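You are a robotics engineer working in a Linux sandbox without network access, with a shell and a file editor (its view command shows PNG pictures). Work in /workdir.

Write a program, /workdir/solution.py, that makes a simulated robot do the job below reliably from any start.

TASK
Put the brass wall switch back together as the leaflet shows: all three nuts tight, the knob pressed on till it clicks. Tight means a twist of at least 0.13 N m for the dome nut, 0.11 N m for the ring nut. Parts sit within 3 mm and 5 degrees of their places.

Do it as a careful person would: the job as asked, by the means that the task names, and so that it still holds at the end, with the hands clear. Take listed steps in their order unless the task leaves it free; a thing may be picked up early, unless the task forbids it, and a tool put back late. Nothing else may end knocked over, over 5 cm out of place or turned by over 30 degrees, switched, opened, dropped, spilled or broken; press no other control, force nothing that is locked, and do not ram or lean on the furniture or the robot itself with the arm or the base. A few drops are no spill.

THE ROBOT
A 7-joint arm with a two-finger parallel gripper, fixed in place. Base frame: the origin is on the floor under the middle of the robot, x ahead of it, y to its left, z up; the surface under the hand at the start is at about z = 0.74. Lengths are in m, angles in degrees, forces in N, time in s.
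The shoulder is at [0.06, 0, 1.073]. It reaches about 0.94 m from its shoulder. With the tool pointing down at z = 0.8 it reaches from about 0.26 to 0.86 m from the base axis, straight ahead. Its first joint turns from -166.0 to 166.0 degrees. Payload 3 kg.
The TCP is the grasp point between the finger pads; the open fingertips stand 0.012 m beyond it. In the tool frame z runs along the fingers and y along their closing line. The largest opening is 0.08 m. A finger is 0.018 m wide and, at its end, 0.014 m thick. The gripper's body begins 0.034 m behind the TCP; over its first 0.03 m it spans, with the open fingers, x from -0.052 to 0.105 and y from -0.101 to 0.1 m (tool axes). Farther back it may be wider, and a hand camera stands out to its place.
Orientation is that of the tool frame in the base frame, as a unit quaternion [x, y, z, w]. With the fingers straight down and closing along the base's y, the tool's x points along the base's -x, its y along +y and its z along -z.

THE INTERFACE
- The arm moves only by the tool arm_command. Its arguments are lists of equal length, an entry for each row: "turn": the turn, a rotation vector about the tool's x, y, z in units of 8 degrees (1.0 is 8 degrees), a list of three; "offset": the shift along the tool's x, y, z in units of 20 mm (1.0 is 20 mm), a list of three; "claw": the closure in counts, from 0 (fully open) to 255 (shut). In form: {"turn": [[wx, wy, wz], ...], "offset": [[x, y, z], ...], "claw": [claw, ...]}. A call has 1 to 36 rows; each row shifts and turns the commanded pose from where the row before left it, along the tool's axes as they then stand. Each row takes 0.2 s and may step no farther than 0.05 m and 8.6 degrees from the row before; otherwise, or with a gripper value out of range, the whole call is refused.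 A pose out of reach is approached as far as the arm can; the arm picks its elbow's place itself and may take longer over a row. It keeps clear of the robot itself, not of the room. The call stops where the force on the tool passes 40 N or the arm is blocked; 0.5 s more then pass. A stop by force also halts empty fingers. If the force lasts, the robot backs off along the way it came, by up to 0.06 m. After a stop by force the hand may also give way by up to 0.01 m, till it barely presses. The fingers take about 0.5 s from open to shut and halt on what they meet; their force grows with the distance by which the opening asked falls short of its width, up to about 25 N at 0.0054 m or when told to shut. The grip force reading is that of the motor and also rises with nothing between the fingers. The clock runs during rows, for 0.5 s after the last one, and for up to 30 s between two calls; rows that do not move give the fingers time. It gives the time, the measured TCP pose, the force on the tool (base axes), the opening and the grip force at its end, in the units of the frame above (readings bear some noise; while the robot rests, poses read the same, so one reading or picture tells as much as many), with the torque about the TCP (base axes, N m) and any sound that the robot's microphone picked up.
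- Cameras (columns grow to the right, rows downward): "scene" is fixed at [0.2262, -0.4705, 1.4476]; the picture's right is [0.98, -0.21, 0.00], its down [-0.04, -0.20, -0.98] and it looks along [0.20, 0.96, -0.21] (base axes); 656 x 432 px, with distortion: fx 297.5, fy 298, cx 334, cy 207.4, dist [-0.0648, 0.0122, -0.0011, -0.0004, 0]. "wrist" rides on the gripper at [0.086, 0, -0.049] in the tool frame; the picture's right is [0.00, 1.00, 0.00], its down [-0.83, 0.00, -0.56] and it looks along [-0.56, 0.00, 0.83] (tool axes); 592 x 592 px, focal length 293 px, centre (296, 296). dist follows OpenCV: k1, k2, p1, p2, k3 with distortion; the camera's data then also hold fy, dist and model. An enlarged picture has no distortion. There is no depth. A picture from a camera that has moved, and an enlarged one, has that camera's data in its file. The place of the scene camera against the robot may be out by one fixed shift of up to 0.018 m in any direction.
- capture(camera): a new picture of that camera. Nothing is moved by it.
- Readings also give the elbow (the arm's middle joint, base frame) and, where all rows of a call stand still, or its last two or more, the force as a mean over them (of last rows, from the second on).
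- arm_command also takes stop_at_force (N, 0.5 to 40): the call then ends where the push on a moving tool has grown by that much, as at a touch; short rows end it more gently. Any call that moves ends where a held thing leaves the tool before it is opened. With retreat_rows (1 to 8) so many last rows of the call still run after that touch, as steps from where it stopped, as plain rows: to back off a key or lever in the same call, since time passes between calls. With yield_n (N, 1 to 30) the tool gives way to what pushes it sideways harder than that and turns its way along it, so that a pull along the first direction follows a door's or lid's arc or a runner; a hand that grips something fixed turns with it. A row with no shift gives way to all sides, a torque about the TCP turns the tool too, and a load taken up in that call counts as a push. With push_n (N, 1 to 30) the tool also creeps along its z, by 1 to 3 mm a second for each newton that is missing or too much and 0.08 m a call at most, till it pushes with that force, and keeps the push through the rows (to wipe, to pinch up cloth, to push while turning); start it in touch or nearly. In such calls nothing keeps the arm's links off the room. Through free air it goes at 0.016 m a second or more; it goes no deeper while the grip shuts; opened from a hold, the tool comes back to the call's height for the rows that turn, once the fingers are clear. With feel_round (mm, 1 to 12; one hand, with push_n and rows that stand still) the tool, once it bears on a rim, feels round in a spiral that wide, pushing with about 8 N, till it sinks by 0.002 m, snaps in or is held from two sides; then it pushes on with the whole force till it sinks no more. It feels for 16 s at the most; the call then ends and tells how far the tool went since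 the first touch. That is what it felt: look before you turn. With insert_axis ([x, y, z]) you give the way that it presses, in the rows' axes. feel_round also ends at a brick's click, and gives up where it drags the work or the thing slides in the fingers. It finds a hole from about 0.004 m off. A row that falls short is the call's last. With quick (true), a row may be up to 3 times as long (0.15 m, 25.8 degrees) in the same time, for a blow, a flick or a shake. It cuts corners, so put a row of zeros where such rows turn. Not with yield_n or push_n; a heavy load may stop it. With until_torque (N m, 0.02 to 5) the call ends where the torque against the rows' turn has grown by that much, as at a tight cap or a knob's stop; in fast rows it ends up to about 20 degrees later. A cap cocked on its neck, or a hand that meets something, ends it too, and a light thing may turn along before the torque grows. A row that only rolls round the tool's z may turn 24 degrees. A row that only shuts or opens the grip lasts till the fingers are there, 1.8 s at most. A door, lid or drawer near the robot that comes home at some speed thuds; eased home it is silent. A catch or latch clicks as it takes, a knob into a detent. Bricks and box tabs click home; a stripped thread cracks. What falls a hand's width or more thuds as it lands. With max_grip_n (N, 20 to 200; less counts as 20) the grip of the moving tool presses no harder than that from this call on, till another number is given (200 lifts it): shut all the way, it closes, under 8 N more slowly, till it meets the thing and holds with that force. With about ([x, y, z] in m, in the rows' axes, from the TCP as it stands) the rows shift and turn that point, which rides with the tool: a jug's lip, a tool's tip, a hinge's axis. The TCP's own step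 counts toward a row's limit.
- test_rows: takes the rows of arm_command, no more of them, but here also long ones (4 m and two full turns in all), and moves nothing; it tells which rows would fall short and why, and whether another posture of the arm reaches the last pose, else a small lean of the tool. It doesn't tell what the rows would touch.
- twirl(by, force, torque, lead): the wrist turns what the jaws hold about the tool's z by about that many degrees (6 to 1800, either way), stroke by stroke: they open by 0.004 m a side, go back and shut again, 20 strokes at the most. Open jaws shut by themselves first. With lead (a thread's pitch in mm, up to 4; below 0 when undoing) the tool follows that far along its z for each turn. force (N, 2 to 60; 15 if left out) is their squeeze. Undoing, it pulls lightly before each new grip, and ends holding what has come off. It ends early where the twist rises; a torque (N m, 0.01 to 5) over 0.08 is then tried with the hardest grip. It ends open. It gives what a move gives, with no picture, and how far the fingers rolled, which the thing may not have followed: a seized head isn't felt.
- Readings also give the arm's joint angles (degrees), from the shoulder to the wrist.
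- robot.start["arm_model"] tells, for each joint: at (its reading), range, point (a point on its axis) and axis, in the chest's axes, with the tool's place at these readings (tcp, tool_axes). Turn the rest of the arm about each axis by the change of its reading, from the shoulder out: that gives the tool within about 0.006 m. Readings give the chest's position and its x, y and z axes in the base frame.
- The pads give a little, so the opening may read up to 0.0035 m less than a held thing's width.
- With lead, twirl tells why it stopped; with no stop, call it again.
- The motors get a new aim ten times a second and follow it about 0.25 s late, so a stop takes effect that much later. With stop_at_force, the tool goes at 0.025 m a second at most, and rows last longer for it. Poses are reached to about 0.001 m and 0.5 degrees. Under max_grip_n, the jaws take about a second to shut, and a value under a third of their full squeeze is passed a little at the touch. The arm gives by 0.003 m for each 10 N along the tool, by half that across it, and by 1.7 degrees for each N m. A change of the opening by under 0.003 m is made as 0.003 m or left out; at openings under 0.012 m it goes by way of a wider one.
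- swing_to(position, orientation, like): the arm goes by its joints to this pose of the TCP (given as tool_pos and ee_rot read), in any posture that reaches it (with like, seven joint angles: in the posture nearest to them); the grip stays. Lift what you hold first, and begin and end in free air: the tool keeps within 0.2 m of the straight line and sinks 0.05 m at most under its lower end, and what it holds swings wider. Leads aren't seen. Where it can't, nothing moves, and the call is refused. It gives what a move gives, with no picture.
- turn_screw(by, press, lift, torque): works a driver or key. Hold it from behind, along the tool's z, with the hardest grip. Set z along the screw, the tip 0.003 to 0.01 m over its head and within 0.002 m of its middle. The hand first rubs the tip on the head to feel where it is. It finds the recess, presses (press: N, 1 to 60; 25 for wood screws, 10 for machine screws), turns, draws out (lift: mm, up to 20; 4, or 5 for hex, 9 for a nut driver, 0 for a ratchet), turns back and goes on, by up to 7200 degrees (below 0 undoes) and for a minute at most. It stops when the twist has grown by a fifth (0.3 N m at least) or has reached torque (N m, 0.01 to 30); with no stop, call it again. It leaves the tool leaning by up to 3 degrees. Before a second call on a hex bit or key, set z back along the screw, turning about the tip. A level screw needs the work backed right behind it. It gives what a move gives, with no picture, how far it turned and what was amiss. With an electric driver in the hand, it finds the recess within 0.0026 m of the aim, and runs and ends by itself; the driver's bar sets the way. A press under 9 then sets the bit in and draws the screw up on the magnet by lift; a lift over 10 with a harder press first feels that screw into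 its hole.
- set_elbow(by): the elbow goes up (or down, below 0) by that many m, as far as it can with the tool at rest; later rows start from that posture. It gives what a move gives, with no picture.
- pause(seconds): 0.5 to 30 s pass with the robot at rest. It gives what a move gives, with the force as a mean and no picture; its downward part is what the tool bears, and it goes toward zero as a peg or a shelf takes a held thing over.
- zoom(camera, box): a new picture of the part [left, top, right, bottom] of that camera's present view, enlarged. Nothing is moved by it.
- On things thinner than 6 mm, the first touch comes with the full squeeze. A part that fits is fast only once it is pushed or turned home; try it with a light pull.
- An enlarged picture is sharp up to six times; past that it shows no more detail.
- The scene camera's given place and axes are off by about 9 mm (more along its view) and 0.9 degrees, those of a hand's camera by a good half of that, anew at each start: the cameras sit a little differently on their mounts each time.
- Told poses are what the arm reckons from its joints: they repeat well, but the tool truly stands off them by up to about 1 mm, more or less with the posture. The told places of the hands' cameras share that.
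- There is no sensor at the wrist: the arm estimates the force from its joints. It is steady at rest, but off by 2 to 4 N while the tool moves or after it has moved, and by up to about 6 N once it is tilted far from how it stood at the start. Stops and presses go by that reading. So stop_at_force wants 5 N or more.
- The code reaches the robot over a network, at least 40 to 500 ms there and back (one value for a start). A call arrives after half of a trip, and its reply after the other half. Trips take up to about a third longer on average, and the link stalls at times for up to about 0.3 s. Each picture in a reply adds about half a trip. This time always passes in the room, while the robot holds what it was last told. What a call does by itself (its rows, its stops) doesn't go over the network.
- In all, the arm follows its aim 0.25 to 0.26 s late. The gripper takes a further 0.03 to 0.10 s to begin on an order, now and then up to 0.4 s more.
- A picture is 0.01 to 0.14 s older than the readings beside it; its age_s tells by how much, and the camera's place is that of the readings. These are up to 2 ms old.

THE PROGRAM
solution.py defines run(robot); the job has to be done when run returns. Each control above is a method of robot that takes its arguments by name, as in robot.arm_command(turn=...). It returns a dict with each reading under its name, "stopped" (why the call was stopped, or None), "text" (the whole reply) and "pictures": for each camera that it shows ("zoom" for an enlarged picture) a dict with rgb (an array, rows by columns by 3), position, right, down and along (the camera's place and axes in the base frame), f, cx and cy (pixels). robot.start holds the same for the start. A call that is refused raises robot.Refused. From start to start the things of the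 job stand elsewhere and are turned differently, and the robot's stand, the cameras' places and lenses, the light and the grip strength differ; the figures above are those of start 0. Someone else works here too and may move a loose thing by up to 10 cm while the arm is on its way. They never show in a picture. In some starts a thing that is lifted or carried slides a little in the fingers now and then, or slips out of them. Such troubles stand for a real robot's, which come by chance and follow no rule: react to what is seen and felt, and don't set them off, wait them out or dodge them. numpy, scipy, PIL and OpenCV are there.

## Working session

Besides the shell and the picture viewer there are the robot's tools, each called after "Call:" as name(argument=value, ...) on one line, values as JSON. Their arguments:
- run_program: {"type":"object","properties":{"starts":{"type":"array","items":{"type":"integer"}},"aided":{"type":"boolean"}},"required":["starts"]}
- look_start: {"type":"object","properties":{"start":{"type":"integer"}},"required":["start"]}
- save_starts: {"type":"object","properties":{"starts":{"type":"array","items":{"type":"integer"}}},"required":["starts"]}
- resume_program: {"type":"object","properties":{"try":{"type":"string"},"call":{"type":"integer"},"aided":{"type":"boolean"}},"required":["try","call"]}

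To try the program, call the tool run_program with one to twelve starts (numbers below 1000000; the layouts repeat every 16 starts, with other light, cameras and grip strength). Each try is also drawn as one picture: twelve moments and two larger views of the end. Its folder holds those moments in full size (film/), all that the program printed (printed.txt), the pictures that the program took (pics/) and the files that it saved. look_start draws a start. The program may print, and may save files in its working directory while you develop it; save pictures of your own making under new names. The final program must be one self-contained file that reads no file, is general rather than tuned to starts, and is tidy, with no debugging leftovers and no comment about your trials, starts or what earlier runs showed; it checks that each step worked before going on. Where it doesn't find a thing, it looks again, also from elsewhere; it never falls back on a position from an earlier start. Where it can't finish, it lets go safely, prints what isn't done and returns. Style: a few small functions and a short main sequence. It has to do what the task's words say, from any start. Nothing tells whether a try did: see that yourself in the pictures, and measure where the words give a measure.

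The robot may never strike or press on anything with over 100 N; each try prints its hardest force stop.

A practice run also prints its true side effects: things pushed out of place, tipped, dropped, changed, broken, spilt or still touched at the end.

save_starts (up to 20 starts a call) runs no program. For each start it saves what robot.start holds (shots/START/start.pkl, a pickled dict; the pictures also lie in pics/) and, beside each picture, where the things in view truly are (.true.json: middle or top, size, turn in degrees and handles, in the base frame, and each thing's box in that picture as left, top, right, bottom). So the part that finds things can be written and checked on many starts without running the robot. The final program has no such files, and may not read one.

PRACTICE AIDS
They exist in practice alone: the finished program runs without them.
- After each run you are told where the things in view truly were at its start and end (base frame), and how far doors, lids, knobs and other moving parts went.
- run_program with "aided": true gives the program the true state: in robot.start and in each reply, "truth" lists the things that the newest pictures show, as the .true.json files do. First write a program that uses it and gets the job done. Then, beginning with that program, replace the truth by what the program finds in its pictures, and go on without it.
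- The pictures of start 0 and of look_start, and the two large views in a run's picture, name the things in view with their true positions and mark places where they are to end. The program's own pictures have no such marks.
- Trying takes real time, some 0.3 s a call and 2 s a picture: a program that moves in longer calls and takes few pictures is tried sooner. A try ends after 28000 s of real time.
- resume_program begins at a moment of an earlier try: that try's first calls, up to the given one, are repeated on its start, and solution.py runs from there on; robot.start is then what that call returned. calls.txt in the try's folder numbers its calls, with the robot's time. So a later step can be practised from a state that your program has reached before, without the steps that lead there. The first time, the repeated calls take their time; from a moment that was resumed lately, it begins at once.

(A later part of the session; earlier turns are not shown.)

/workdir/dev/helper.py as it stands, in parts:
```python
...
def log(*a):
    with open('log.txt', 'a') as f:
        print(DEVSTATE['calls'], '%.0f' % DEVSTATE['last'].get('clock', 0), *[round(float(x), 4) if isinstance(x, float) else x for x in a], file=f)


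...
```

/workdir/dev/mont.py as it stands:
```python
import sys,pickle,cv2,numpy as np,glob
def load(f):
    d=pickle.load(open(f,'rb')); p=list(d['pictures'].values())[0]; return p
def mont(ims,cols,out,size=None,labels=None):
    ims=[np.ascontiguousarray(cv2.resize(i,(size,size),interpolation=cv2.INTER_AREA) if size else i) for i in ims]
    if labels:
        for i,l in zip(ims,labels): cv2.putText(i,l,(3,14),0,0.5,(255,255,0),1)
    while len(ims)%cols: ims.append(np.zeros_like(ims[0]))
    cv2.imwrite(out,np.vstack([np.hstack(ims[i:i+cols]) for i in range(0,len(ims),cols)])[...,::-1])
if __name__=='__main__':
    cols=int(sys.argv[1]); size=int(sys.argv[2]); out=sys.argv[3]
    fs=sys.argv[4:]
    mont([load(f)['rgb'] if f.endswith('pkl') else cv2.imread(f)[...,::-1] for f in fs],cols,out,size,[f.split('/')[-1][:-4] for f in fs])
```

```bash
cd /workdir; grep -n -B22 -A14 -m1 "SETBACK" runs/038_start53/log.txt | cut -c1-260
```

```text
101-210 429 down [-0.3  0.2  0.6 -0.1  0.2  0. ] 
102-211 430 width 0.058 42.9
103-216 439 load plate 0.82 [-0.1  0.5  0.4 -0.1 -0.8  0. ] 0.058 
104-216 439 set down plate [ 300.   -90.  -149.7] lean 31 tilt 0 gap -0.0
105-220 449 grasp plate (0, 0, 0, 10, 47.5, 82) 19.0 
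106-223 457 check plate 0.91 [ 0.7 -0.7 -0.2]
107-223 457 grasp plate (0, 0, 0, 10, 47.5, 82) 19.0 
108-228 470 down [ 0.   0.3 -0.2 -0.1  0.  -0. ] 
109-229 471 width 0.0578 43.2
110-234 481 load plate 0.95 [-0.3 -0.4  0.3  0.   0.  -0.2] 0.0578 
111-235 481 refit box 0.94 [-1.3  0.4  0.   0.  -0.   0. ] 
112-238 489 lower [ 0.1  0.7 -1.8 -0.  -0.2 -0.1] [-1.4, 0.9, 1.8] True
113-239 495 felt [ 0.9 -0.3 -1.8 -0.3  0.3  1.5]  
114-240 496 STOPPED stopped in row 5: the force on the tool passed its limit at 208 N (the readings are from after the stop); the commanded pose is now the measured one [0.8, 2.3, 4.4]
115-240 496 felt [ 0.9  0.2 -4.7 -0.5  0.1  1.5]  
116-244 500 load plate 0.23 [ 0.3  0.  -0.1 -0.  -0.2 -0.1] 0.0578 
117-244 500 slid 0.95 [ 1.2  0.   6.5  0.3 -0.4 -0.2]
118-245 500 refit box 0.35 [ 0.3  0.3  0.   0.   0.  -0.1] 
119-248 508 lower [  0.   -0.  -10.8  -0.1  -0.2  -0.2] [0.2, 0.0, -2.1] True
120-249 511 felt [ 1.   0.2 -4.2 -1.2 -0.4  0.1]  
121-250 528 felt [ 2.2 -0.3 -2.1 -1.9 -0.5 -0.5]  
122-251 530 short [ 0.5 -2.2  5.1 -0.2  0.2 -1.5] None
123:251 530 SETBACK the arm didn't get where it was sent
124-255 542 load plate 0.85 [-0.2  0.1  0.2 -0.1 -0.2 -0.1] 0.058 
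125-255 542 set down plate [-160.   -90.   -87.7] lean 1 tilt 0 gap 5.0866
126-266 566 examine plate 0.64 [-159.3  -89.2   19.3] 0 
127-281 601 leaflet [  0.3 143.8  -0.2] 0.78
128-281 601 survey plate 0.41 0.31 
129-281 601 survey knob 0.96 0.77 
130-281 601 survey dome 0.37 0.83 
131-281 601 survey dome 0.37 0.83 
132-281 601 survey ring 0.75 0.35 
133-288 631 examine plate 0.66 [-159.2  -88.9   19.3] 0 
134-295 656 examine dome 0.94 [-135.3   82.9    0.6] 0 
135-302 675 examine dome 0.93 [144.6  14.    0.6] 1 
136-302 675 grasp plate (0, 0, 0, 10, 26.9, 164) 19.0 
137-307 691 down [ 0.2 -0.2 -0.2  0.2  0.2  0. ] 
```

```bash
cd /workdir; echo == 55; grep -n -B8 -A3 -m2 "SETBACK" runs/038_start55/log.txt | cut -c1-200; echo == 48; grep -n -B12 -A14 -m1 "SETBACK" runs/038_start48/log.txt | cut -c1-200
```

```text
== 55
2-3 4 sight 0.24 [ 544.6 -475.3  759.8]
3-5 16 sight 0.18 [994.3 -21.6 749.7]
4-5 16 sight 0.2 [ 905.2 -148.7  758.5]
5-7 29 sight 0.41 [ 828.2 -592.8  758.4]
6-7 29 sight 0.21 [ 458.  -551.   738.5]
7-9 43 sight 0.27 [1016.7   85.1  758.2]
8-9 43 sight 0.3 [945.1 219.  739.8]
9-11 58 sight 0.62 [  47.7 -800.2  755.1]
10:11 58 SETBACK row 12 steps farther than a row can; nothing moved
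11-14 69 sight 0.37 [ 907.7 -245.8  747.1]
12-14 69 sight 0.26 [ 624.4 -399.8  753.4]
13-16 81 sight 0.13 [956.6   9.3 738.9]
14-16 81 sight 0.2 [ 897.4 -140.2  756.3]
15-18 93 sight 0.39 [ 816.2 -589.8  741.2]
16-18 93 sight 0.21 [ 451.4 -543.   723.4]
17-20 107 sight 0.24 [1018.5   65.1  759.1]
18-20 107 sight 0.32 [970.2 226.8 721.4]
19-22 121 sight 0.6 [  49.3 -809.9  746.7]
20:22 121 SETBACK row 12 steps farther than a row can; nothing moved
21-25 132 sight 0.38 [ 897.8 -235.2  746.8]
22-25 132 sight 0.24 [ 547.8 -478.   760.2]
23-27 144 sight 0.14 [968.7  62.9 723.1]
== 48
120-276 732 ===== dome
121-276 732 grasp dome (0, 15, 0, 8, 41.0, 95) 19.0 
122-279 739 check dome 0.96 [-0.4  0.5  0. ]
123-279 739 grasp dome (0, 15, 0, 8, 41.0, 95) 19.0 
124-283 750 down [-0.1 -0.1 -0.4 -0.1 -0.1 -0. ] 
125-284 751 width 0.0168 29.3
126-288 763 load dome 0.56 [ 0.4  0.6  0.1 -0.1  0.  -0. ] 0.0168 
127-288 763 slid 0.62 [ 3.3  1.3 -2.   2.  -6.9 -0. ]
128-289 763 refit box 0.92 [ 0.1  0.2 -0.   0.   0.  -0. ] 
129-292 770 lower [ 0.5  0.1  0.3  0.2  0.1 -0.1] [-0.4, -0.3, 1.8] True
130-293 778 started [-1.3, 0.7, 1.8]  
131-301 789 inspect dome 0.18 [ -1.    1.4   5.4  -0.   -0.  -11.9] 
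132:301 789 SETBACK the dome isn't seen in its place
133-316 820 leaflet [ -3.8 127.2   0.1] 0.83
134-316 820 survey knob 0.89 0.73 
135-323 838 examine dome 0.95 [-203.3    9.6   -0.6] 0 
136-330 861 examine dome 0.95 [-92.3 -80.4  -0.6] 1 
137-330 861 ===== dome
138-330 861 grasp dome (0, 0, 0, 8, 19.1, 139) 19.0 
139-333 875 check dome 0.94 [-0.3  0.1  0. ]
140-333 875 grasp dome (0, 0, 0, 8, 19.5, 139) 19.0 
141-337 886 down [ 0.5  0.2 -1.4  0.1 -0.2 -0. ] 
142-338 888 width 0.0168 28.7
143-342 898 load dome 0.56 [-0.2  0.3 -0.2 -0.  -0.1 -0. ] 0.0168 
144-342 898 slid 0.61 [ 0.9  0.3 -1.6  0.   2.  -0. ]
145-343 898 refit box 0.92 [ 0.2  0.3 -0.   0.   0.  -0. ] 
146-346 906 lower [-0.  -0.   0.9  0.2  0.   0. ] [0.4, 0.9, 2.6] True
```

View /workdir/runs/038_start53/film.png

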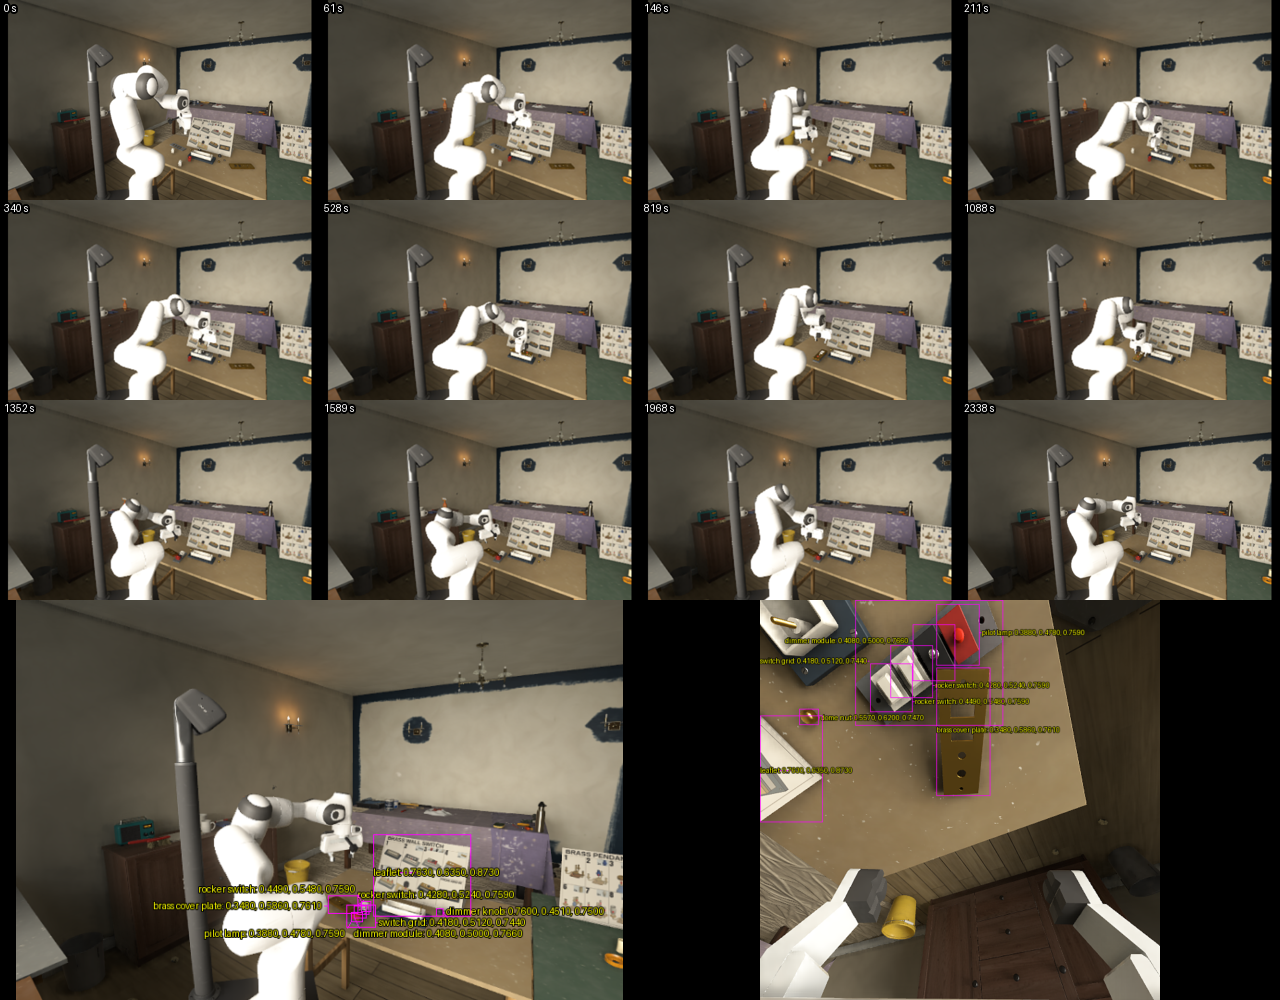

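```bash
cd /workdir; head -115 runs/038_start53/log.txt | grep -E "mount|lower|felt|inspect|=====|load|down \[|refit" | cut -c1-150; echo; for s in 44 45 46 47 48 49 50 51 52 53 54 55; do echo -n "$s "; grep -m1 mount runs/038_start$s/log.txt | cut -c1-90; grep -E "lower|felt" runs/038_start$s/log.txt | python -c "
import sys,re
print('    ',' '.join(('F' if 'felt' in l else '')+re.search(r'\[([^\]]*)\]',l).group(1).split()[2] for l in sys.stdin))"; done
```

```text
26 54 mount [-2.7 -0.2 -1.7  0.4 -0.2 -0.1] [595.5 465.5 742.4] -45.1988 [0.7 0.8 0.7 0.8 0.7 0.8 0.8 0.6]
39 77 ===== grid
49 122 down [ 1.2  0.2  0.6 -0.1 -0.   0.2] 
55 132 load grid 0.98 [ 0.1  0.3 -0.1 -0.7  0.2 -0.2] 0.0071 
67 158 down [ 0.   0.3 -0.7  0.3  0.2  0. ] 
72 167 load grid 0.95 [-0.5 -0.4  0.3 -0.1 -0.2 -0. ] 0.0574 
73 167 refit box 0.91 [-0.1  0.1  0.  -0.  -0.   0. ] 
76 177 lower [ 0.4 -0.3 -0.2  0.1  0.1 -0.3] [1.0, 1.2, 2.1] True
81 184 inspect grid 0.95 [   0.2    0.2   -0.1    0.2   -1.  -179.7] 
81 184 ===== rocker
88 197 down [-0.1  0.7 -0.3 -0.1  0.1  0. ] 
93 206 load rocker 0.73 [ 0.7 -0.1  0.4  0.   0.   0. ] 0.041 
94 206 refit grid 0.88 [-0.   0.3  0.  -0.  -0.   0. ] 
97 217 lower [-0.2 -0.9 -0.3 -0.   0.1 -0.1] [-0.1, 0.1, 1.6] True
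102 224 inspect rocker 0.85 [   0.3    0.4    0.5   -1.1    0.1 -179.5] 
102 224 ===== rocker
110 238 down [-0.1 -0.4  0.1  0.1 -0.   0. ] 
115 246 load rocker 0.71 [ 0.  -0.3  0.6  0.2  0.  -0.1] 0.041 
116 246 refit grid 0.96 [-0.3 -0.2 -0.1 -0.   0.   0.1] 
119 257 lower [-1.1 -0.5  0.3  0.   0.   0. ] [-2.9, 1.5, 2.3] True
124 264 inspect rocker 0.87 [   0.5    0.7    0.3   -0.8   -0.  -179.5] 
124 264 ===== dimmer
132 277 down [ 0.3  0.1 -0.4 -0.2 -0.2  0. ] 
138 287 load dimmer 0.75 [ 0.   0.5  0.  -0.3 -0.3  0.1] 0.0259 
149 315 down [ 0.3 -0.3 -0.7  0.   0.  -0.1] 
154 323 load dimmer 0.34 [ 0.5 -0.5 -0.1  0.2  0.2  0. ] 0.0407 
155 323 refit grid 0.97 [-0.2  0.   0.  -0.   0.   0.2] 
158 333 lower [-0.1 -0.9 -0.5 -0.1  0.1  0. ] [-1.3, 1.5, 1.3] True
163 340 inspect dimmer 0.85 [   0.7    0.9    0.3    0.6    0.4 -179.6] 
163 340 ===== lamp
170 352 down [ 0.   0.2 -1.   0.1  0.1  0.2] 
176 361 load lamp 0.63 [0.6 0.8 0.4 0.8 0.3 0. ] 0.0258 
188 385 down [ 0.2  0.2 -0.4  0.1 -0.1 -0.1] 
193 394 load lamp 0.73 [-0.1  0.2  0.6 -0.2  0.5 -0. ] 0.0407 
194 394 refit grid 0.95 [-0.2 -0.2 -0.  -0.  -0.   0.1] 
197 404 lower [ 0.  -0.7 -1.2 -0.1 -0.  -0.3] [-0.2, 0.2, 0.9] True
202 411 inspect lamp 0.97 [ 0.7  1.6  0.7  0.4 -0.1  0.5] 
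202 411 ===== plate
210 429 down [-0.3  0.2  0.6 -0.1  0.2  0. ] 
216 439 load plate 0.82 [-0.1  0.5  0.4 -0.1 -0.8  0. ] 0.058 
228 470 down [ 0.   0.3 -0.2 -0.1  0.  -0. ] 
234 481 load plate 0.95 [-0.3 -0.4  0.3  0.   0.  -0.2] 0.0578 
235 481 refit box 0.94 [-1.3  0.4  0.   0.  -0.   0. ] 
238 489 lower [ 0.1  0.7 -1.8 -0.  -0.2 -0.1] [-1.4, 0.9, 1.8] True
239 495 felt [ 0.9 -0.3 -1.8 -0.3  0.3  1.5]  
240 496 felt [ 0.9  0.2 -4.7 -0.5  0.1  1.5]  

44 26 65 mount [ 2.2  4.4  0.  -0.4 -0.1 -0.7] [487.3 431.5 740.8] -44.8985 [0.8 0.7 0.7 0.8 
     0.3 0.3 0. 0.9 -0.1 0.3 0.2 0.3 -0.7 0.5
45 26 57 mount [-2.   0.8  2.6  0.2 -0.2  0.2] [452.5 467.2 740.5] -45.0255 [0.7 0.7 0.7 0.9 
     0.3 0.1 -0.2 -2.4 F-2.2 F-2. 0. 0.4 0.2 0.1 0.6 -0.2 0.9
46 34 111 mount [ 1.4  7.1  6.1 -0.1  0.1  0.1] [559.1 501.9 740.4] -44.9773 [0.8 0.7 0.8 0.7
     0.7 -0.1 -0.1 0.2 -0.4 0.3 -0.1 0.1 -0.2 0.6
47 24 45 mount [ 2.9  4.6 -8.3  0.2  0.2 -0.3] [522.6 538.2 740.4] -44.9962 [0.7 0.7 0.8 0.9 
     0.5 -3.1 F-1.5 F-0.9 -0.3 0.2 -0. 0.1 0.6 0.1 -0.7 -5.9 F0.1
48 28 81 mount [ 3.   6.9 -4.   0.   0.   0.2] [487.9 431.5 740.3] -44.9186 [0.8 0.8 0.7 0.8 
     0.3 -19.1 F0.5 0.1 -0.1 0.2 0.6 0.7 0.3 0.9 -0.2 0.5
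49 24 49 mount [ -1.1   4.5 -13.3  -0.1  -0.    0.3] [558.2 431.3 740.3] -44.9264 [0.7 0.8 0.
     0.4 0.3 -0. -18.6 F0.2 -0.1 0.6 0.2 0.1 -0.3 -5.9 F0.2
50 30 89 mount [ 1.3  0.7 -7.5  0.4  0.3 -0.8] [488.3 502.3 740.4] -44.9131 [0.7 0.8 0.7 0.8 
     0.5 0.2 0.1 -18.5 F0.2 -0. 0.3 0.5 0.7 -1.6 F0.9 -6.1 F0.4
51 26 57 mount [-4.4 -1.7  6.7  0.4  0.6 -0.2] [750.5 -41.3 741.5] -90.0172 [0.8 0.7 0.8 0.8 
     0.6 -0.1 0.1 -0.1 -0.3 -0.1 0.5 0. 0.4 0.8
52 34 114 mount [-1.7 -0.7 -1.3 -0.3  0.1  0.3] [523.1 395.6 740.3] -44.9654 [0.7 0.7 0.7 0.8
     0.4 0.3 0.2 0.9 0.3 0.2 0.6 -0.5 -0.2 -5.6 F0.4
53 26 54 mount [-2.7 -0.2 -1.7  0.4 -0.2 -0.1] [595.5 465.5 742.4] -45.1988 [0.7 0.8 0.7 0.8 
     -0.2 -0.3 0.3 -0.5 -1.2 -1.8 F-1.8 F-4.7 -10.8 F-4.2 F-2.1
54 26 58 mount [ 2.6  4.5 -8.8  0.3 -0.1 -0. ] [523.7 466.6 740.2] -45.0409 [0.8 0.7 0.7 0.8 
     1. 0.2 0.2 0. 0.2 0.3 0.6 -0. -0.5 -5.7 F0.5
55 113 582 mount [-5.1  4.7  4.  -0.1  0.8 -0.3] [487.8 502.5 740.9] -44.9948 [0.7 0.7 0.8 0.
     0.4 -0.2 -0.5 -0.5 -18.6 F-0.1 0.9 0.3 0.1 0.4 0.1
```

```bash
cd /workdir; ls runs/038_start53/*.jpg | sed -n 20,40p; python dev/mont.py 3 560 tmp/a.png runs/038_start53/0234_load_plate.jpg runs/038_start53/0235_refit_box.jpg runs/038_start53/0244_slid_plate.jpg runs/038_start53/0245_refit_box.jpg runs/038_start53/0255_load_plate.jpg runs/038_start48/0288_slid_dome.jpg
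```

```text
runs/038_start53/0145_check_dimmer.jpg
runs/038_start53/0154_load_dimmer.jpg
runs/038_start53/0154_slid_dimmer.jpg
runs/038_start53/0155_refit_grid.jpg
runs/038_start53/0163_inspect_dimmer.jpg
runs/038_start53/0166_check_lamp.jpg
runs/038_start53/0176_load_lamp.jpg
runs/038_start53/0176_slid_lamp.jpg
runs/038_start53/0183_check_lamp.jpg
runs/038_start53/0193_load_lamp.jpg
runs/038_start53/0193_slid_lamp.jpg
runs/038_start53/0194_refit_grid.jpg
runs/038_start53/0202_inspect_lamp.jpg
runs/038_start53/0205_check_plate.jpg
runs/038_start53/0216_load_plate.jpg
runs/038_start53/0223_check_plate.jpg
runs/038_start53/0234_load_plate.jpg
runs/038_start53/0235_refit_box.jpg
runs/038_start53/0244_load_plate.jpg
runs/038_start53/0244_slid_plate.jpg
runs/038_start53/0245_refit_box.jpg
```

View /workdir/tmp/a.png

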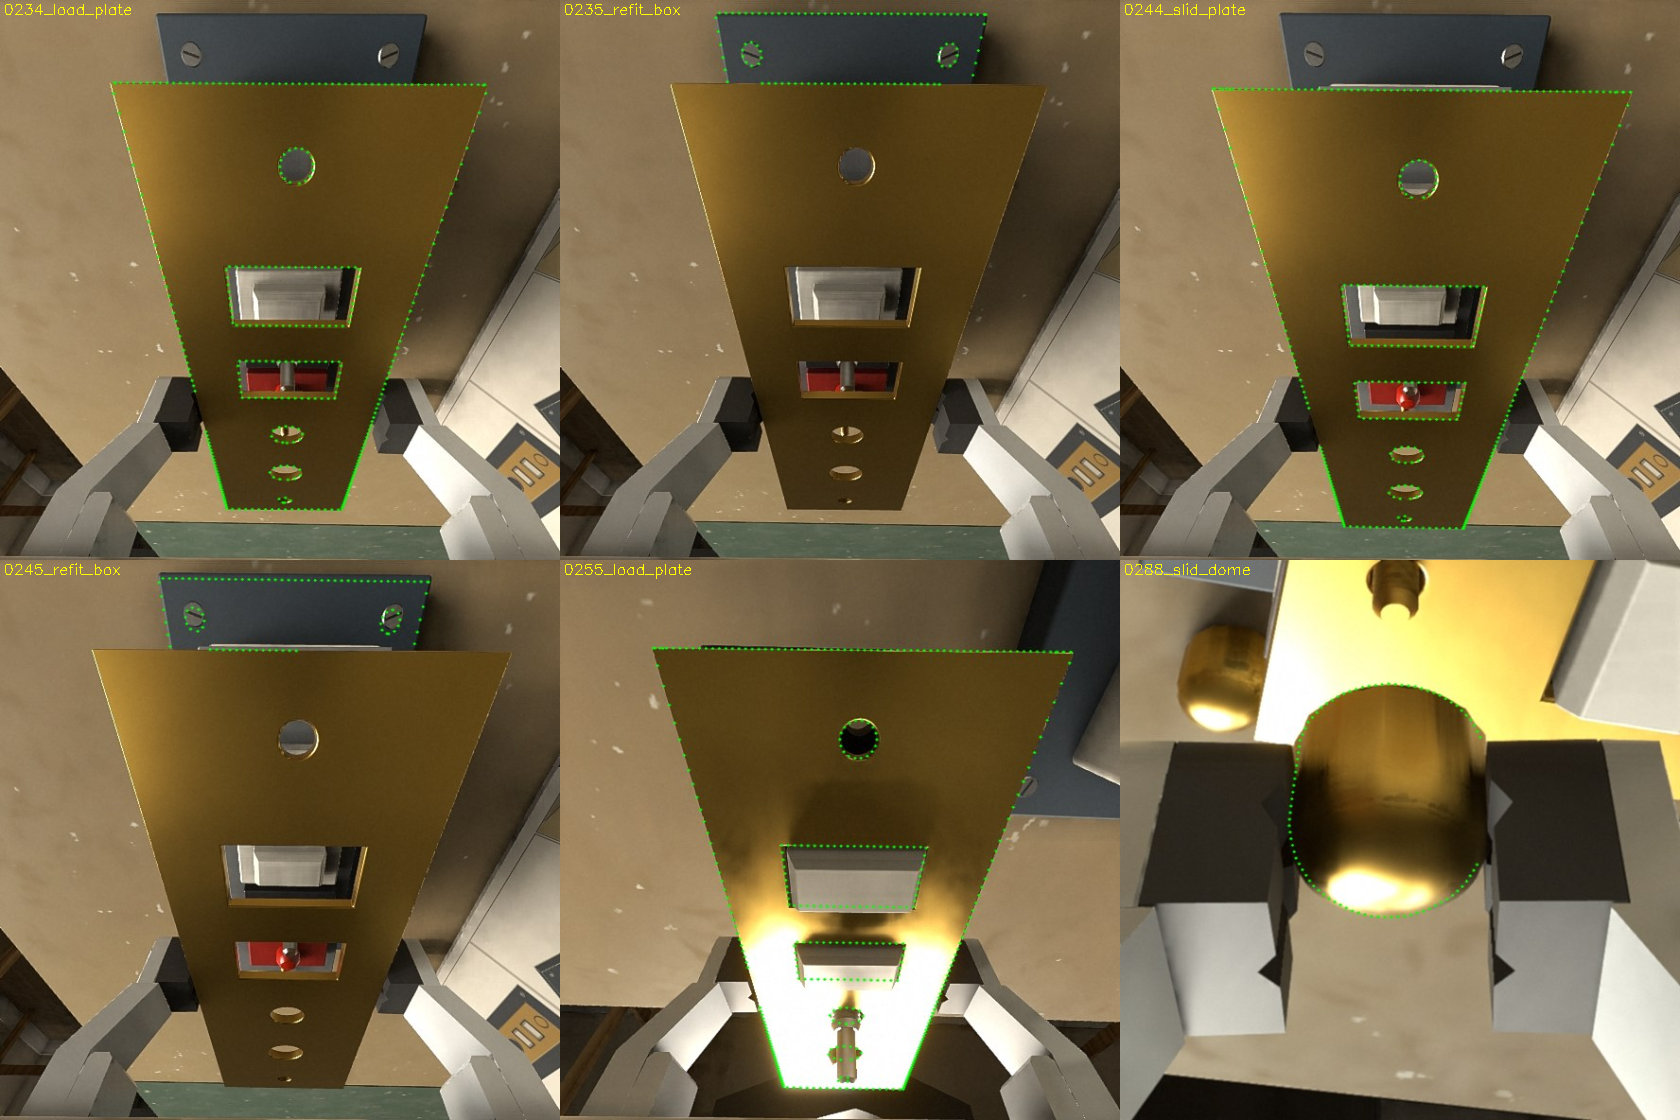

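```bash
cd /workdir; python - <<'EOF'
import glob,re
print('second feels')
for f in sorted(glob.glob('runs/0[23]*/log.txt')):
    if int(f[5:8])<27: continue
    L=open(f).read().split('\n'); kind=''
    for i,l in enumerate(L):
        if '=====' in l: kind=l.split()[-1]
        if ' lower ' in l:
            seq=[l]; j=i+1
            while ' felt ' in L[j] or 'STOPPED' in L[j] or 'EXTRA' in L[j]:
                if ' felt ' in L[j]: seq.append(L[j])
                j+=1
            z=[float(re.search(r'\[([^\]]*)\]',x).group(1).split()[2]) for x in seq]
            if len(z)>2 or (len(z)==2 and z[0]>-4): print(f[5:16],kind,z,re.findall(r'T\[.*',seq[-1]))
print('slides taken')
for f in sorted(glob.glob('runs/0[23]*/log.txt')):
    if int(f[5:8])<27: continue
    L=open(f).read().split('\n')
    for i,l in enumerate(L):
        if ' slid ' in l and ' load ' in L[i-1]:
            a=float(L[i-1].split()[4]); b=float(l.split()[3])
            if b>a+0.05: print(f[5:16],L[i-1].split()[0],L[i-1].split()[3],a,b,re.search(r'\[[^\]]*\]',l).group(0),re.findall(r'T\[.*',L[i-1]))
EOF
```

```text
second feels
027_start0/ knob [-2.1, 0.0] ['T[-0.5  0.2  0.2] y-65 t0']
027_start10 knob [-1.7, -0.3] ['T[ 0.3 -0.3  0.2] y-37 t0']
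027_start11 knob [-1.5, -0.2] ['T[-0.5  0.4 -0.3] y75 t0']
027_start2/ knob [-1.4, -0.5] ['T[-0.3  0.9 -1. ] y139 t0']
027_start6/ dome [-1.8, -1.8, -1.8] ['T[ 1.2 -1.  -0.4] y-120 t0']
027_start6/ dome [-3.5, -0.2] ['T[-0.3 -0.9  1.2] y162 t1']
027_start7/ dome [-1.4, -0.9] ['T[ 0.8  0.8 -1. ] y33 t0']
034_start34 grid [-3.7, 0.1] ['T[ 1.  -0.9 -0.3] y-45 t0']
034_start35 dome [-1.5, -0.9] ['T[-1.5  0.2 -0.8] y158 t0']
034_start41 dome [-2.2, 4.2] ['T[ 2.1  2.7 -0.5] y113 t180']
034_start43 rocker [-7.1, -6.0, -2.9] ['T[-1.4  0.9 -3.3] y-45 t0']
038_start45 dimmer [-2.4, -2.2, -2.0] []
038_start47 rocker [-3.1, -1.5, -0.9] []
038_start50 dome [-1.6, 0.9] []
038_start53 plate [-1.8, -1.8, -4.7] []
038_start53 plate [-10.8, -4.2, -2.1] []
slides taken
027_start0/ 211 ring 0.23 0.78 [ 1.2 -0.1  0.2  0.4 -0.4  0.1] ['T[ 0.2 -0.4  0.4] y117 t0']
027_start1/ 49 grid 0.38 0.94 [ 0.4 -0.3 -3.5 -0.1  0.2 -0.4] ['T[ 0.3  0.1 -2.7] y-45 t0']
027_start1/ 175 plate 0.39 0.91 [ 0.   0.1 -2.  -0.2  3.  -0.3] ['T[ 0.1 -0.7 -2.1] y-45 t3']
027_start10 70 rocker 0.24 0.72 [ 0.7 -0.1 -5.2 -0.  -0.3 -0. ] ['T[ 0.4 -0.8 -3.8] y-45 t1']
027_start10 238 plate 0.43 0.93 [-0.6  0.2 -2.8  0.2  0.3  0.1] ['T[ 0.5 -0.4 -2.6] y-45 t0']
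027_start3/ 172 dimmer 0.27 0.79 [ 0.7  0.2 -3.3 -0.1  0.  -0.1] ['T[ 0.9  1.4 -2. ] y-90 t0']
027_start3/ 532 knob 0.44 0.86 [ 0.1  1.1 -1.9  1.1 -0.4  0. ] ['T[ 0.9  2.4 -0.6] y138 t1']
027_start4/ 181 dimmer 0.36 0.77 [ 1.5 -0.3  0.2 -0.4 -0.1 -0.3] ['T[-0.7  0.6 -0.4] y-45 t0']
027_start4/ 219 lamp 0.28 0.89 [ 0.5  0.2 -2.2 -0.3 -0.5 -0.1] ['T[ 0.9 -0.3 -2.3] y135 t0']
027_start5/ 378 ring 0.27 0.74 [-0.1  0.3 -1.5  0.4 -0.5  0. ] ['T[ 0.1  0.8 -0.8] y-137 t0']
027_start6/ 209 dimmer 0.4 0.74 [-0.3 -0.5 -4.2 -2.9 -0.2 -0.2] ['T[ 1.7 -0.2 -2. ] y107 t2']
027_start6/ 396 dome 0.2 0.59 [ 0.2 -0.3 -2.4 -0.7  0.2 -0. ] ['T[ 0.1 -1.3 -1.4] y-120 t1']
027_start8/ 189 plate 0.36 0.95 [-0.6 -0.6 -4.5 -0.   0.6 -0.1] ['T[-1.1  0.2 -4.5] y-45 t1']
027_start8/ 210 ring 0.25 0.77 [ 0.1  1.4  0.5  0.6 -0.1 -0. ] ['T[-0.9 -0.7 -0.7] y-91 t0']
031_start12 73 grid 0.23 0.93 [ 0.3 -0.1 -3.2  0.2 -0.2 -0.3] ['T[-1.4  0.4 -2.7] y135 t0']
031_start12 94 rocker 0.36 0.78 [ 0.9 -0.1 -2.2  0.2  0.7 -0.1] ['T[-0.8  1.3 -1.3] y-45 t0']
031_start13 72 rocker 0.63 0.74 [ 0.5  0.3  0.6 -0.1 -0.1 -0.3] ['T[ 1.8 -0.7 -0.1] y135 t0']
031_start13 95 rocker 0.7 0.79 [-0.5 -0.3 -0.2 -0.9  0.3 -0.1] ['T[ 2.7 -1.5 -0.6] y-74 t0']
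031_start13 134 dimmer 0.65 0.73 [ 0.6  0.1  0.6 -0.3 -0.1  0.1] ['T[ 1.5 -1.4 -0.1] y-45 t0']
031_start14 54 grid 0.37 0.89 [ 0.4 -0.3 -3.9 -0.2 -3.4  0.1] ['T[ 0.1 -0.7 -3.6] y135 t4']
031_start14 155 lamp 0.29 0.82 [-0.1 -0.  -4.6 -0.1  0.1 -0.4] ['T[ 0.6 -0.4 -3.6] y135 t0']
031_start15 149 dimmer 0.33 0.74 [-0.2  0.3 -4.5  0.1  1.1 -0.1] ['T[ 1.3 -0.8 -4.9] y-45 t1']
031_start15 192 plate 0.6 0.92 [ 1.2 -0.2  0.1 -0.1 -0.  -0. ] ['T[ 2.4 -1.4 -0.6] y-45 t0']
031_start15 214 ring 0.21 0.76 [-0.3  0.3 -1.5 -0.  -0.6  0. ] ['T[ 1.2  0.4 -1.7] y-95 t0']
031_start15 420 dome 0.64 0.7 [ 0.4  3.3 -0.9  3.3 -1.2 -0. ] ['T[ 0.6  0.4 -0.6] y60 t0']
031_start18 104 rocker 0.61 0.69 [ 0.1  0.7  0.   0.1  0.8 -0.2] ['T[-0.4 -0.1 -0.2] y135 t0']
031_start18 210 ring 0.66 0.72 [-0.2 -0.1  0.7  0.5 -0.4  0. ] ['T[-0.7  0.9 -0.5] y99 t0']
031_start19 153 dimmer 0.36 0.78 [ 1.4 -0.1  0.3  0.1 -0.5 -0.1] ['T[-0.1 -0.   0. ] y-90 t0']
031_start19 307 dome 0.6 0.76 [ 2.7 -0.5 -1.8  0.3 -3.9 -0. ] ['T[-0.3 -1.2  0. ] y-152 t0']
031_start21 353 dome 0.61 0.71 [-0.4  0.4 -0.6 -0.4 -0.7  0. ] ['T[-0.4  0.5 -0.1] y-32 t1']
031_start21 430 dome 0.66 0.81 [ 0.6  1.5 -1.   2.3 -0.3 -0.1] ['T[0.1 0.8 0.9] y-13 t1']
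031_start22 56 dome 0.58 0.77 [ 0.2  1.7 -1.7  2.   0.1  0. ] ['T[-0.2  1.   0.1] y60 t0']
031_start22 93 rocker 0.59 0.66 [ 0.5  0.6 -0.5  0.2  1.4  0.1] ['T[-0.5  0.1  0.7] y135 t0']
031_start22 174 lamp 0.23 0.82 [-0.3  0.2 -5.8 -0.4  0.3 -0. ] ['T[ 0.7  0.4 -4.6] y135 t1']
031_start22 352 dome 0.6 0.66 [ 1.9  2.6 -1.9  6.7 -8.6 -0.1] ['T[-0.5  0.2 -0.7] y-106 t0']
031_start24 218 ring 0.67 0.77 [-0.1  0.3 -0.4  0.6  0.2  0. ] ['T[-0.6 -1.3  0. ] y-91 t0']
031_start24 288 dome 0.6 0.68 [ 3.  -0.1 -1.7  0.  -4.4  0. ] ['T[-0.6 -0.7 -0.1] y-39 t0']
031_start24 348 dome 0.58 0.64 [-0.3 -0.3 -0.4 -1.6  4.2  0. ] ['T[ 0.3 -0.3 -0.6] y117 t0']
031_start26 73 rocker 0.69 0.79 [ 1.2  0.5 -0.3 -0.1 -1.7 -0. ] ['T[ 0.5  0.6 -0.7] y-45 t0']
031_start26 163 dimmer 0.67 0.74 [-0.8  0.5  0.7  0.1 -0.2 -0. ] ['T[ 0.4  0.4 -0.6] y135 t1']
031_start27 52 rocker 0.72 0.78 [ 0.3 -0.1 -0.4  0.2  1.3  0.3] ['T[-0.3 -0.2  0.8] y-165 t1']
031_start29 80 rocker 0.54 0.63 [ 2.6  0.4 -0.3  0.3 -1.7 -0.3] ['T[1.  0.2 0.4] y135 t1']
031_start29 102 rocker 0.72 0.78 [-0.1 -1.6 -0.3  0.2  0.3 -0.2] ['T[1.4 0.5 1. ] y-73 t0']
031_start29 162 lamp 0.69 0.78 [-0.6  0.9 -0.1 -0.1  0.1 -0. ] ['T[1.1 0.  0.8] y-24 t0']
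031_start29 199 plate 0.66 0.88 [-1.1 -0.  -0.2  0.6 -0.1 -0.2] ['T[1.2 0.2 0.7] y-45 t1']
033_start27 180 dimmer 0.57 0.76 [ 4.5 -0.1 -4.6  0.  -8.4  0. ] ['T[-0.2  0.4 -0.9] y59 t13']
034_start32 188 rocker 0.75 0.81 [ 0.  -0.   0.   0.2 -0.8 -0.3] ['T[-0.5  0.3  0.2] y169 t1']
034_start32 277 dimmer 0.49 0.81 [-0.5  0.5 -1.1 -0.4 -0.  -0. ] ['T[-0.5  0.3  0.2] y179 t18']
034_start32 524 dome 0.61 0.74 [ 0.2  0.1 -0.5 -0.1  1.  -0. ] ['T[-0.1 -0.3  0.1] y136 t0']
034_start32 654 dome 0.62 0.72 [-0.3 -0.1  1.4  0.1  0.6 -0. ] ['T[0.3 0.2 0.3] y-168 t4']
034_start33 73 rocker 0.62 0.68 [ 0.4 -0.3 -0.1 -0.1  1.   0.1] ['T[-1.2  0.8 -0.2] y-45 t0']
034_start33 111 rocker 0.59 0.7 [ 0.9 -0.1  0.2 -0.  -0.3  0.1] ['T[-1.1  1.8  0.1] y-45 t0']
034_start34 105 rocker 0.6 0.74 [ 1.8 -0.  -0.8  0.1 -2.1  0. ] ['T[0.  0.1 0.7] y135 t0']
034_start35 90 rocker 0.51 0.6 [ 1.2 -0.3 -1.   0.3  0.4 -0.1] ['T[-0.8  1.4 -0.5] y-90 t0']
034_start35 151 rocker 0.46 0.73 [-0.1  0.5 -1.7 -0.6  0.2  0.1] ['T[0.3 0.9 0.7] y-96 t0']
034_start35 168 rocker 0.46 0.68 [ 2.1 -0.4 -1.9 -0.3 -0.1 -0. ] ['T[-0.6  1.9 -1.1] y90 t0']
034_start35 190 dimmer 0.49 0.74 [ 1.2 -0.4 -1.7  0.1  0.5 -0.3] ['T[-0.6  1.3 -0.8] y-91 t0']
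034_start35 296 lamp 0.55 0.79 [ 0.4 -0.2 -1.5 -0.  -1.1  0.1] ['T[1.2 0.4 1.7] y-180 t0']
034_start35 312 lamp 0.27 0.78 [ 0.7 -0.5 -5.8 -0.1  0.1  0.1] ['T[ 0.5  2.2 -4.7] y90 t0']
034_start35 334 knob 0.28 0.89 [-0.4  0.8 -2.4  0.6  0.3  0. ] ['T[ 1.4  0.7 -0.8] y34 t1']
034_start35 350 ring 0.61 0.74 [ 0.5 -0.  -1.2 -0.1  0.  -0.1] ['T[1.1 0.5 0.5] y-51 t0']
034_start35 368 knob 0.47 0.81 [ 0.2  0.9 -2.1 -0.2 -0.   0.1] ['T[ 1.8 -0.8 -0.6] y34 t0']
034_start35 431 plate 0.25 0.44 [ 0.2  5.3 -3.9 10.3  0.2 -0.2] ['T[-0.3  0.1 -5.9] y2 t3']
034_start35 563 plate 0.5 0.92 [-0.   0.2 -2.2  0.4 -0.  -0.4] ['T[1.  1.9 0.4] y-90 t1']
034_start35 585 ring 0.18 0.72 [ 1.3 -0.3 -2.6  0.  -0.5 -0.1] ['T[-1.4  1.3 -1.7] y131 t0']
034_start35 710 dome 0.37 0.49 [-2.3 -0.7 -1.  -0.1 10.7 -0. ] ['T[-2.1  1.2 -1.7] y156 t1']
034_start36 51 grid 0.77 0.87 [ 0.2 -0.1 -0.4  0.1 -0.2 -0.2] ['T[-0.   0.1 -0.3] y-45 t0']
034_start37 119 rocker 0.54 0.72 [ 1.2  0.1 -0.8 -0.3 -1.5 -0.1] ['T[ 0.5 -0.9  0.4] y-45 t0']
034_start37 277 dimmer 0.57 0.76 [ 0.5 -0.3 -1.9  0.1 -0.1 -0.2] ['T[ 0.3 -0.7 -0.7] y-8 t32']
034_start37 321 dimmer 0.52 0.79 [ 0.4 -0.3 -1.8  0.1 -1.2 -0.2] ['T[ 0.2  0.  -0.6] y-39 t29']
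034_start37 343 dimmer 0.61 0.81 [ 0.1 -0.2 -2.1  0.2  0.3 -0.1] ['T[-0.2  0.  -0.9] y-38 t29']
034_start37 365 dimmer 0.55 0.78 [ 0.7 -0.2 -2.   0.1 -1.  -0.1] ['T[ 0.4  0.2 -0.4] y-38 t29']
034_start37 387 dimmer 0.56 0.79 [ 0.4 -0.3 -1.8  0.2  0.3 -0.5] ['T[ 0.2  0.2 -0.3] y-27 t34']
034_start37 409 dimmer 0.62 0.84 [ 1.2 -0.2 -1.2  0.  -2.  -0. ] ['T[0.8 0.2 0.3] y-17 t34']
034_start37 431 dimmer 0.42 0.81 [-0.4 -0.3 -2.5  0.2  1.1 -0.6] ['T[-1.1  0.3 -0.7] y-13 t33']
034_start37 453 dimmer 0.54 0.75 [ 0.6 -0.3 -2.2  0.1  0.9 -0.5] ['T[ 0.6 -0.5 -0.9] y-12 t34']
034_start37 475 dimmer 0.51 0.79 [ 0.2 -0.1 -2.3 -0.1  1.   0.6] ['T[-0.3 -0.6 -0.4] y-4 t33']
034_start37 571 dimmer 0.51 0.82 [ 0.5 -0.3 -2.1  0.2 -0.3  0.1] ['T[ 0.4 -0.3 -1.1] y-43 t23']
034_start37 616 lamp 0.73 0.8 [ 0.6  0.7 -0.2 -0.7 -0.2 -0.3] ['T[-0.1  0.3  0.2] y87 t0']
034_start37 695 lamp 0.58 0.93 [-1.5 -0.1 -2.1  0.2  2.4  0.3] ['T[ 0.4 -0.6 -0.8] y146 t7']
034_start37 850 dome 0.44 0.65 [-1.   0.4 -2.1 -0.1 -2.1  0. ] ['T[-1.1  2.  -1.1] y-32 t4']
034_start37 949 dome 0.55 0.75 [ 2.   1.6 -1.5  2.9 -2.   0.1] ['T[-0.6 -0.6 -1. ] y-77 t0']
034_start37 973 dome 0.32 0.84 [ 0.9  0.9 -2.4  0.6 -0.1  0. ] ['T[-0.3 -0.4 -2.7] y-14 t0']
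034_start37 1023 dome 0.56 0.63 [-0.6  1.  -1.1 -2.9 -1.7  0. ] ['T[ 0.1  0.1 -0.6] y138 t4']
034_start38 52 dome 0.57 0.7 [ 0.4  1.2 -1.1  1.   0.3  0. ] ['T[-0.2  0.6  0.1] y30 t0']
034_start38 145 rocker 0.56 0.82 [-0.7  0.5 -1.6 -0.2  0.6 -0. ] ['T[ 0.5  0.8 -0.9] y-66 t24']
034_start38 305 dimmer 0.4 0.82 [-1.4  0.3 -0.5 -0.3  0.7 -0.2] ['T[-0.4  0.   0.5] y126 t0']
034_start38 629 lamp 0.39 0.69 [ 0.7 -0.2 -0.5 -0.  -4.3 -1.2] ['T[0.7 0.6 1.9] y30 t6']
034_start38 667 plate 0.33 0.91 [-0.3 -0.3 -6.9  0.2  2.7  0.1] ['T[ 0.1 -0.6 -6.6] y-45 t3']
034_start38 1026 dome 0.33 0.74 [-3.1  6.4 -0.4 18.1  9.2 -0. ] ['T[-0.6 -0.5 -0.2] y51 t108']
034_start38 1077 dome 0.55 0.77 [ 0.2 -0.3 -0.9 -0.5 -1.2  0. ] ['T[-0.   0.   0.7] y88 t84']
034_start38 1099 dome 0.45 0.63 [ 0.3 -0.4 -1.  -0.9 -1.1  0. ] ['T[-0.4 -0.7 -0. ] y122 t57']
034_start38 1121 dome 0.29 0.92 [-0.1  3.9 -0.5 22.9  0.1 -0. ] ['T[-0.7 -0.3 -0.3] y166 t108']
034_start38 1144 dome 0.3 0.61 [ 11.3  -0.6  -1.5   0.1 -18.9   0. ] ['T[ 1.9  0.8 -1.7] y-160 t101']
034_start38 1219 dome 0.55 0.79 [ 2.   1.6 -1.5  2.1 -1.4  0. ] ['T[ 0.2  0.4 -0.2] y162 t0']
034_start39 185 rocker 0.57 0.64 [ 2.4  0.1 -0.6  0.2 -1.8 -0.1] ['T[0.4 0.1 0.9] y135 t0']
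034_start39 310 dimmer 0.51 0.85 [ 1.8  0.5 -2.4  0.  -2.7  0.1] ['T[ 1.   0.1 -0.6] y-33 t3']
034_start39 343 dimmer 0.22 0.69 [ 1.  -0.9 -4.3 -0.2  1.   0.1] ['T[ 0.1  1.5 -2.6] y135 t1']
034_start39 422 lamp 0.42 0.95 [ 0.5  0.8 -1.  -0.4 -0.   0.1] ['T[-0.1  0.3  1.9] y-95 t5']
034_start40 274 rocker 0.47 0.96 [-1.  -0.  -0.2  0.4 -0.3 -0.3] ['T[-0.6  0.1 -0.3] y-1 t0']
034_start41 190 dimmer 0.57 0.93 [-0.8 -0.3 -1.8 -0.2  0.2 -0.2] ['T[-0.3 -0.4 -0.6] y93 t1']
034_start41 332 ring 0.69 0.76 [ 0.2 -0.3 -0.8 -0.2 -0.7 -0. ] ['T[-0.7 -0.9 -0.5] y-46 t0']
034_start41 416 dome 0.51 0.62 [  0.3  -0.    1.3 -13.2  13.    0.1] ['T[-0.8  0.5 -3.9] y-6 t179']
034_start41 459 dome 0.65 0.72 [-0.4  0.  -1.6 -6.2  3.9 -0. ] ['T[0.3 0.  0.1] y100 t0']
034_start41 477 dome 0.6 0.68 [ 2.5  0.4 -1.5  0.6 -1.2 -0. ] ['T[-0.1  0.4 -0.4] y5 t0']
034_start43 70 dimmer 0.71 0.87 [-0.7  0.2 -1.8 -0.   0.2  0.2] ['T[ 0.4 -0.7 -0.6] y-151 t0']
034_start43 173 rocker 0.26 0.75 [ 2.  -0.  -5.2  0.1 -1.8  0.1] ['T[ 1.4 -1.1 -4.8] y-45 t0']
034_start43 184 rocker 0.38 0.52 [ 2.6 -0.  -4.2 -0.1  3.2 -0.3] ['T[-1.7 -0.  -3.8] y-15 t1']
034_start43 303 rocker 0.62 0.69 [ 0.4 -0.5 -0.5 -0.2 -0.5 -0.1] ['T[ 0.7 -1.4 -0.4] y-45 t0']
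034_start43 358 dimmer 0.54 0.61 [-0.7 -0.8 -0.6 -0.4  2.   0.1] ['T[ 0.3 -1.4 -0.9] y-45 t0']
034_start43 438 ring 0.66 0.73 [ 0.   0.1 -0.9  0.1 -0.5  0. ] ['T[-0.1 -1.8 -0.6] y13 t0']
034_start43 523 dome 0.49 0.67 [-6.2 -5.   1.3 -4.8  6.5 -0. ] ['T[ 0.  -1.1 -0.2] y53 t104']
034_start43 607 dome 0.31 0.83 [ -3.5  -2.8   0.2 -13.2  14.8  -0. ] ['T[ 0.7 -2.2  0. ] y21 t108']
034_start43 664 dome 0.39 0.74 [-0.7 -0.1 -1.2 -0.3  0.   0. ] ['T[-0.2 -2.3 -0.4] y-70 t40']
038_start44 90 rocker 0.29 0.62 [ 1.   0.2 -4.6 -0.5 -0.1 -0.4] []
038_start44 150 dimmer 0.62 0.68 [ 1.2  0.1 -1.1  0.1  0.2  0.1] []
038_start44 230 plate 0.61 0.89 [ 0.8 -0.1 -1.7  0.3  0.  -0.1] []
038_start44 326 dome 0.55 0.7 [ 2.   1.6 -1.4  0.9 -1.7  0. ] []
038_start45 72 rocker 0.22 0.72 [ 0.5 -0.1 -2.5 -0.1 -0.9 -0.1] []
038_start45 94 rocker 0.4 0.76 [-0.3 -0.9 -2.8 -0.5  0.2  0.1] []
038_start45 110 rocker 0.58 0.66 [-0.1 -0.2 -0.   0.2 -1.   0. ] []
038_start45 132 dimmer 0.68 0.74 [ 1.  -0.4 -0.3 -0.   0.6 -0.2] []
038_start45 141 dimmer 0.35 0.75 [-0.3  0.3 -2.2 -0.2  0.3 -0.1] []
038_start45 179 lamp 0.25 0.8 [ 1.2 -0.1 -5.6 -0.2 -0.1 -0.4] []
038_start45 293 dome 0.63 0.73 [ 1.7  0.1 -1.2  0.  -1.7 -0. ] []
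038_start45 352 dome 0.61 0.69 [ 0.2  1.5 -1.2  1.1 -0.   0. ] []
038_start46 124 dimmer 0.76 0.82 [ 0.2 -0.4  0.5 -0.5  0.1  0.3] []
038_start46 334 dome 0.6 0.66 [ 1.3 -0.2 -0.5 -0.1 -2.6 -0.1] []
038_start47 126 rocker 0.34 0.87 [ 0.  -0.3 -0.8  0.1 -1.9  0.1] []
038_start47 166 dimmer 0.65 0.76 [-0.2  0.4 -0.3  0.6  0.1  0.3] []
038_start47 235 lamp 0.23 0.79 [ 1.2 -0.2 -3.4 -0.  -0.4  0. ] []
038_start47 498 knob 0.56 0.73 [-2.8 -2.4  0.6 -2.6  3.2  0. ] []
038_start48 74 rocker 0.58 0.69 [ 2.8  0.1 -0.6  0.1 -2.1 -0.1] []
038_start48 288 dome 0.56 0.62 [ 3.3  1.3 -2.   2.  -6.9 -0. ] []
038_start48 404 dome 0.55 0.69 [ 1.4  0.9 -0.9  0.5 -0.8 -0. ] []
038_start50 57 dome 0.53 0.61 [-0.1  0.9 -1.9  5.8 -0.1 -0. ] []
038_start50 132 rocker 0.62 0.68 [ 1.3 -0.1 -0.3  0.1 -0.8 -0.3] []
038_start50 348 dome 0.59 0.71 [ 0.2 -1.2 -0.3 -4.6  2.9 -0. ] []
038_start51 175 rocker 0.24 0.72 [-0.2 -0.1 -5.6 -0.2  0.7 -0.1] []
038_start51 197 dimmer 0.68 0.74 [ 0.3 -0.1 -0.5 -0.3  0.4 -0.1] []
038_start51 256 plate 0.39 0.89 [-0.5 -0.1 -2.5  0.1  0.6 -0. ] []
038_start51 277 ring 0.22 0.74 [-0.2 -0.2 -2.2 -0.1 -0.1 -0. ] []
038_start51 349 dome 0.61 0.68 [ 0.3  3.1 -1.5  7.2 -2.6 -0. ] []
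038_start51 409 dome 0.53 0.64 [ 2.1 -0.1 -1.7  0.  -3.3 -0.1] []
038_start52 123 dimmer 0.71 0.78 [ 0.7  0.1 -0.9  0.1 -0.5 -0.3] []
038_start52 145 lamp 0.75 0.86 [ 0.9 -0.5 -0.6  0.1  1.   0.1] []
038_start52 386 dome 0.56 0.75 [ 0.4  0.6 -0.5  0.   2.6  0.1] []
038_start53 154 dimmer 0.34 0.76 [-0.  -0.6 -2.8  0.1  0.5 -0.3] []
038_start53 176 lamp 0.63 0.75 [ 0.7  0.7  0.6  0.1  0.3 -0.1] []
038_start53 193 lamp 0.73 0.8 [ 0.5  0.4  1.  -0.1  0.2 -0.2] []
038_start53 244 plate 0.23 0.95 [ 1.2  0.   6.5  0.3 -0.4 -0.2] []
038_start53 558 plate 0.35 0.8 [ 1.9 -0.6  2.1 -0.3  0.   0.1] []
038_start53 613 plate 0.51 0.75 [-0.9  0.7  1.7  0.4  0.3  0. ] []
038_start53 666 plate 0.43 0.72 [-1.   0.8  1.   0.5  0.1 -0.1] []
038_start53 880 plate 0.4 0.72 [-1.   0.5  1.4  0.4  0.1  0.1] []
038_start53 933 plate 0.48 0.9 [ 1.1 -0.5  1.1 -0.6 -0.5  0.2] []
038_start54 52 dome 0.58 0.76 [ 0.   1.1 -1.1  0.7 -0.  -0. ] []
038_start54 132 dimmer 0.66 0.75 [ 0.1  0.8 -0.9 -0.   0.2 -0.2] []
038_start55 438 dome 0.59 0.67 [ 1.6  0.  -1.4  0.   0.2 -0. ] []
```

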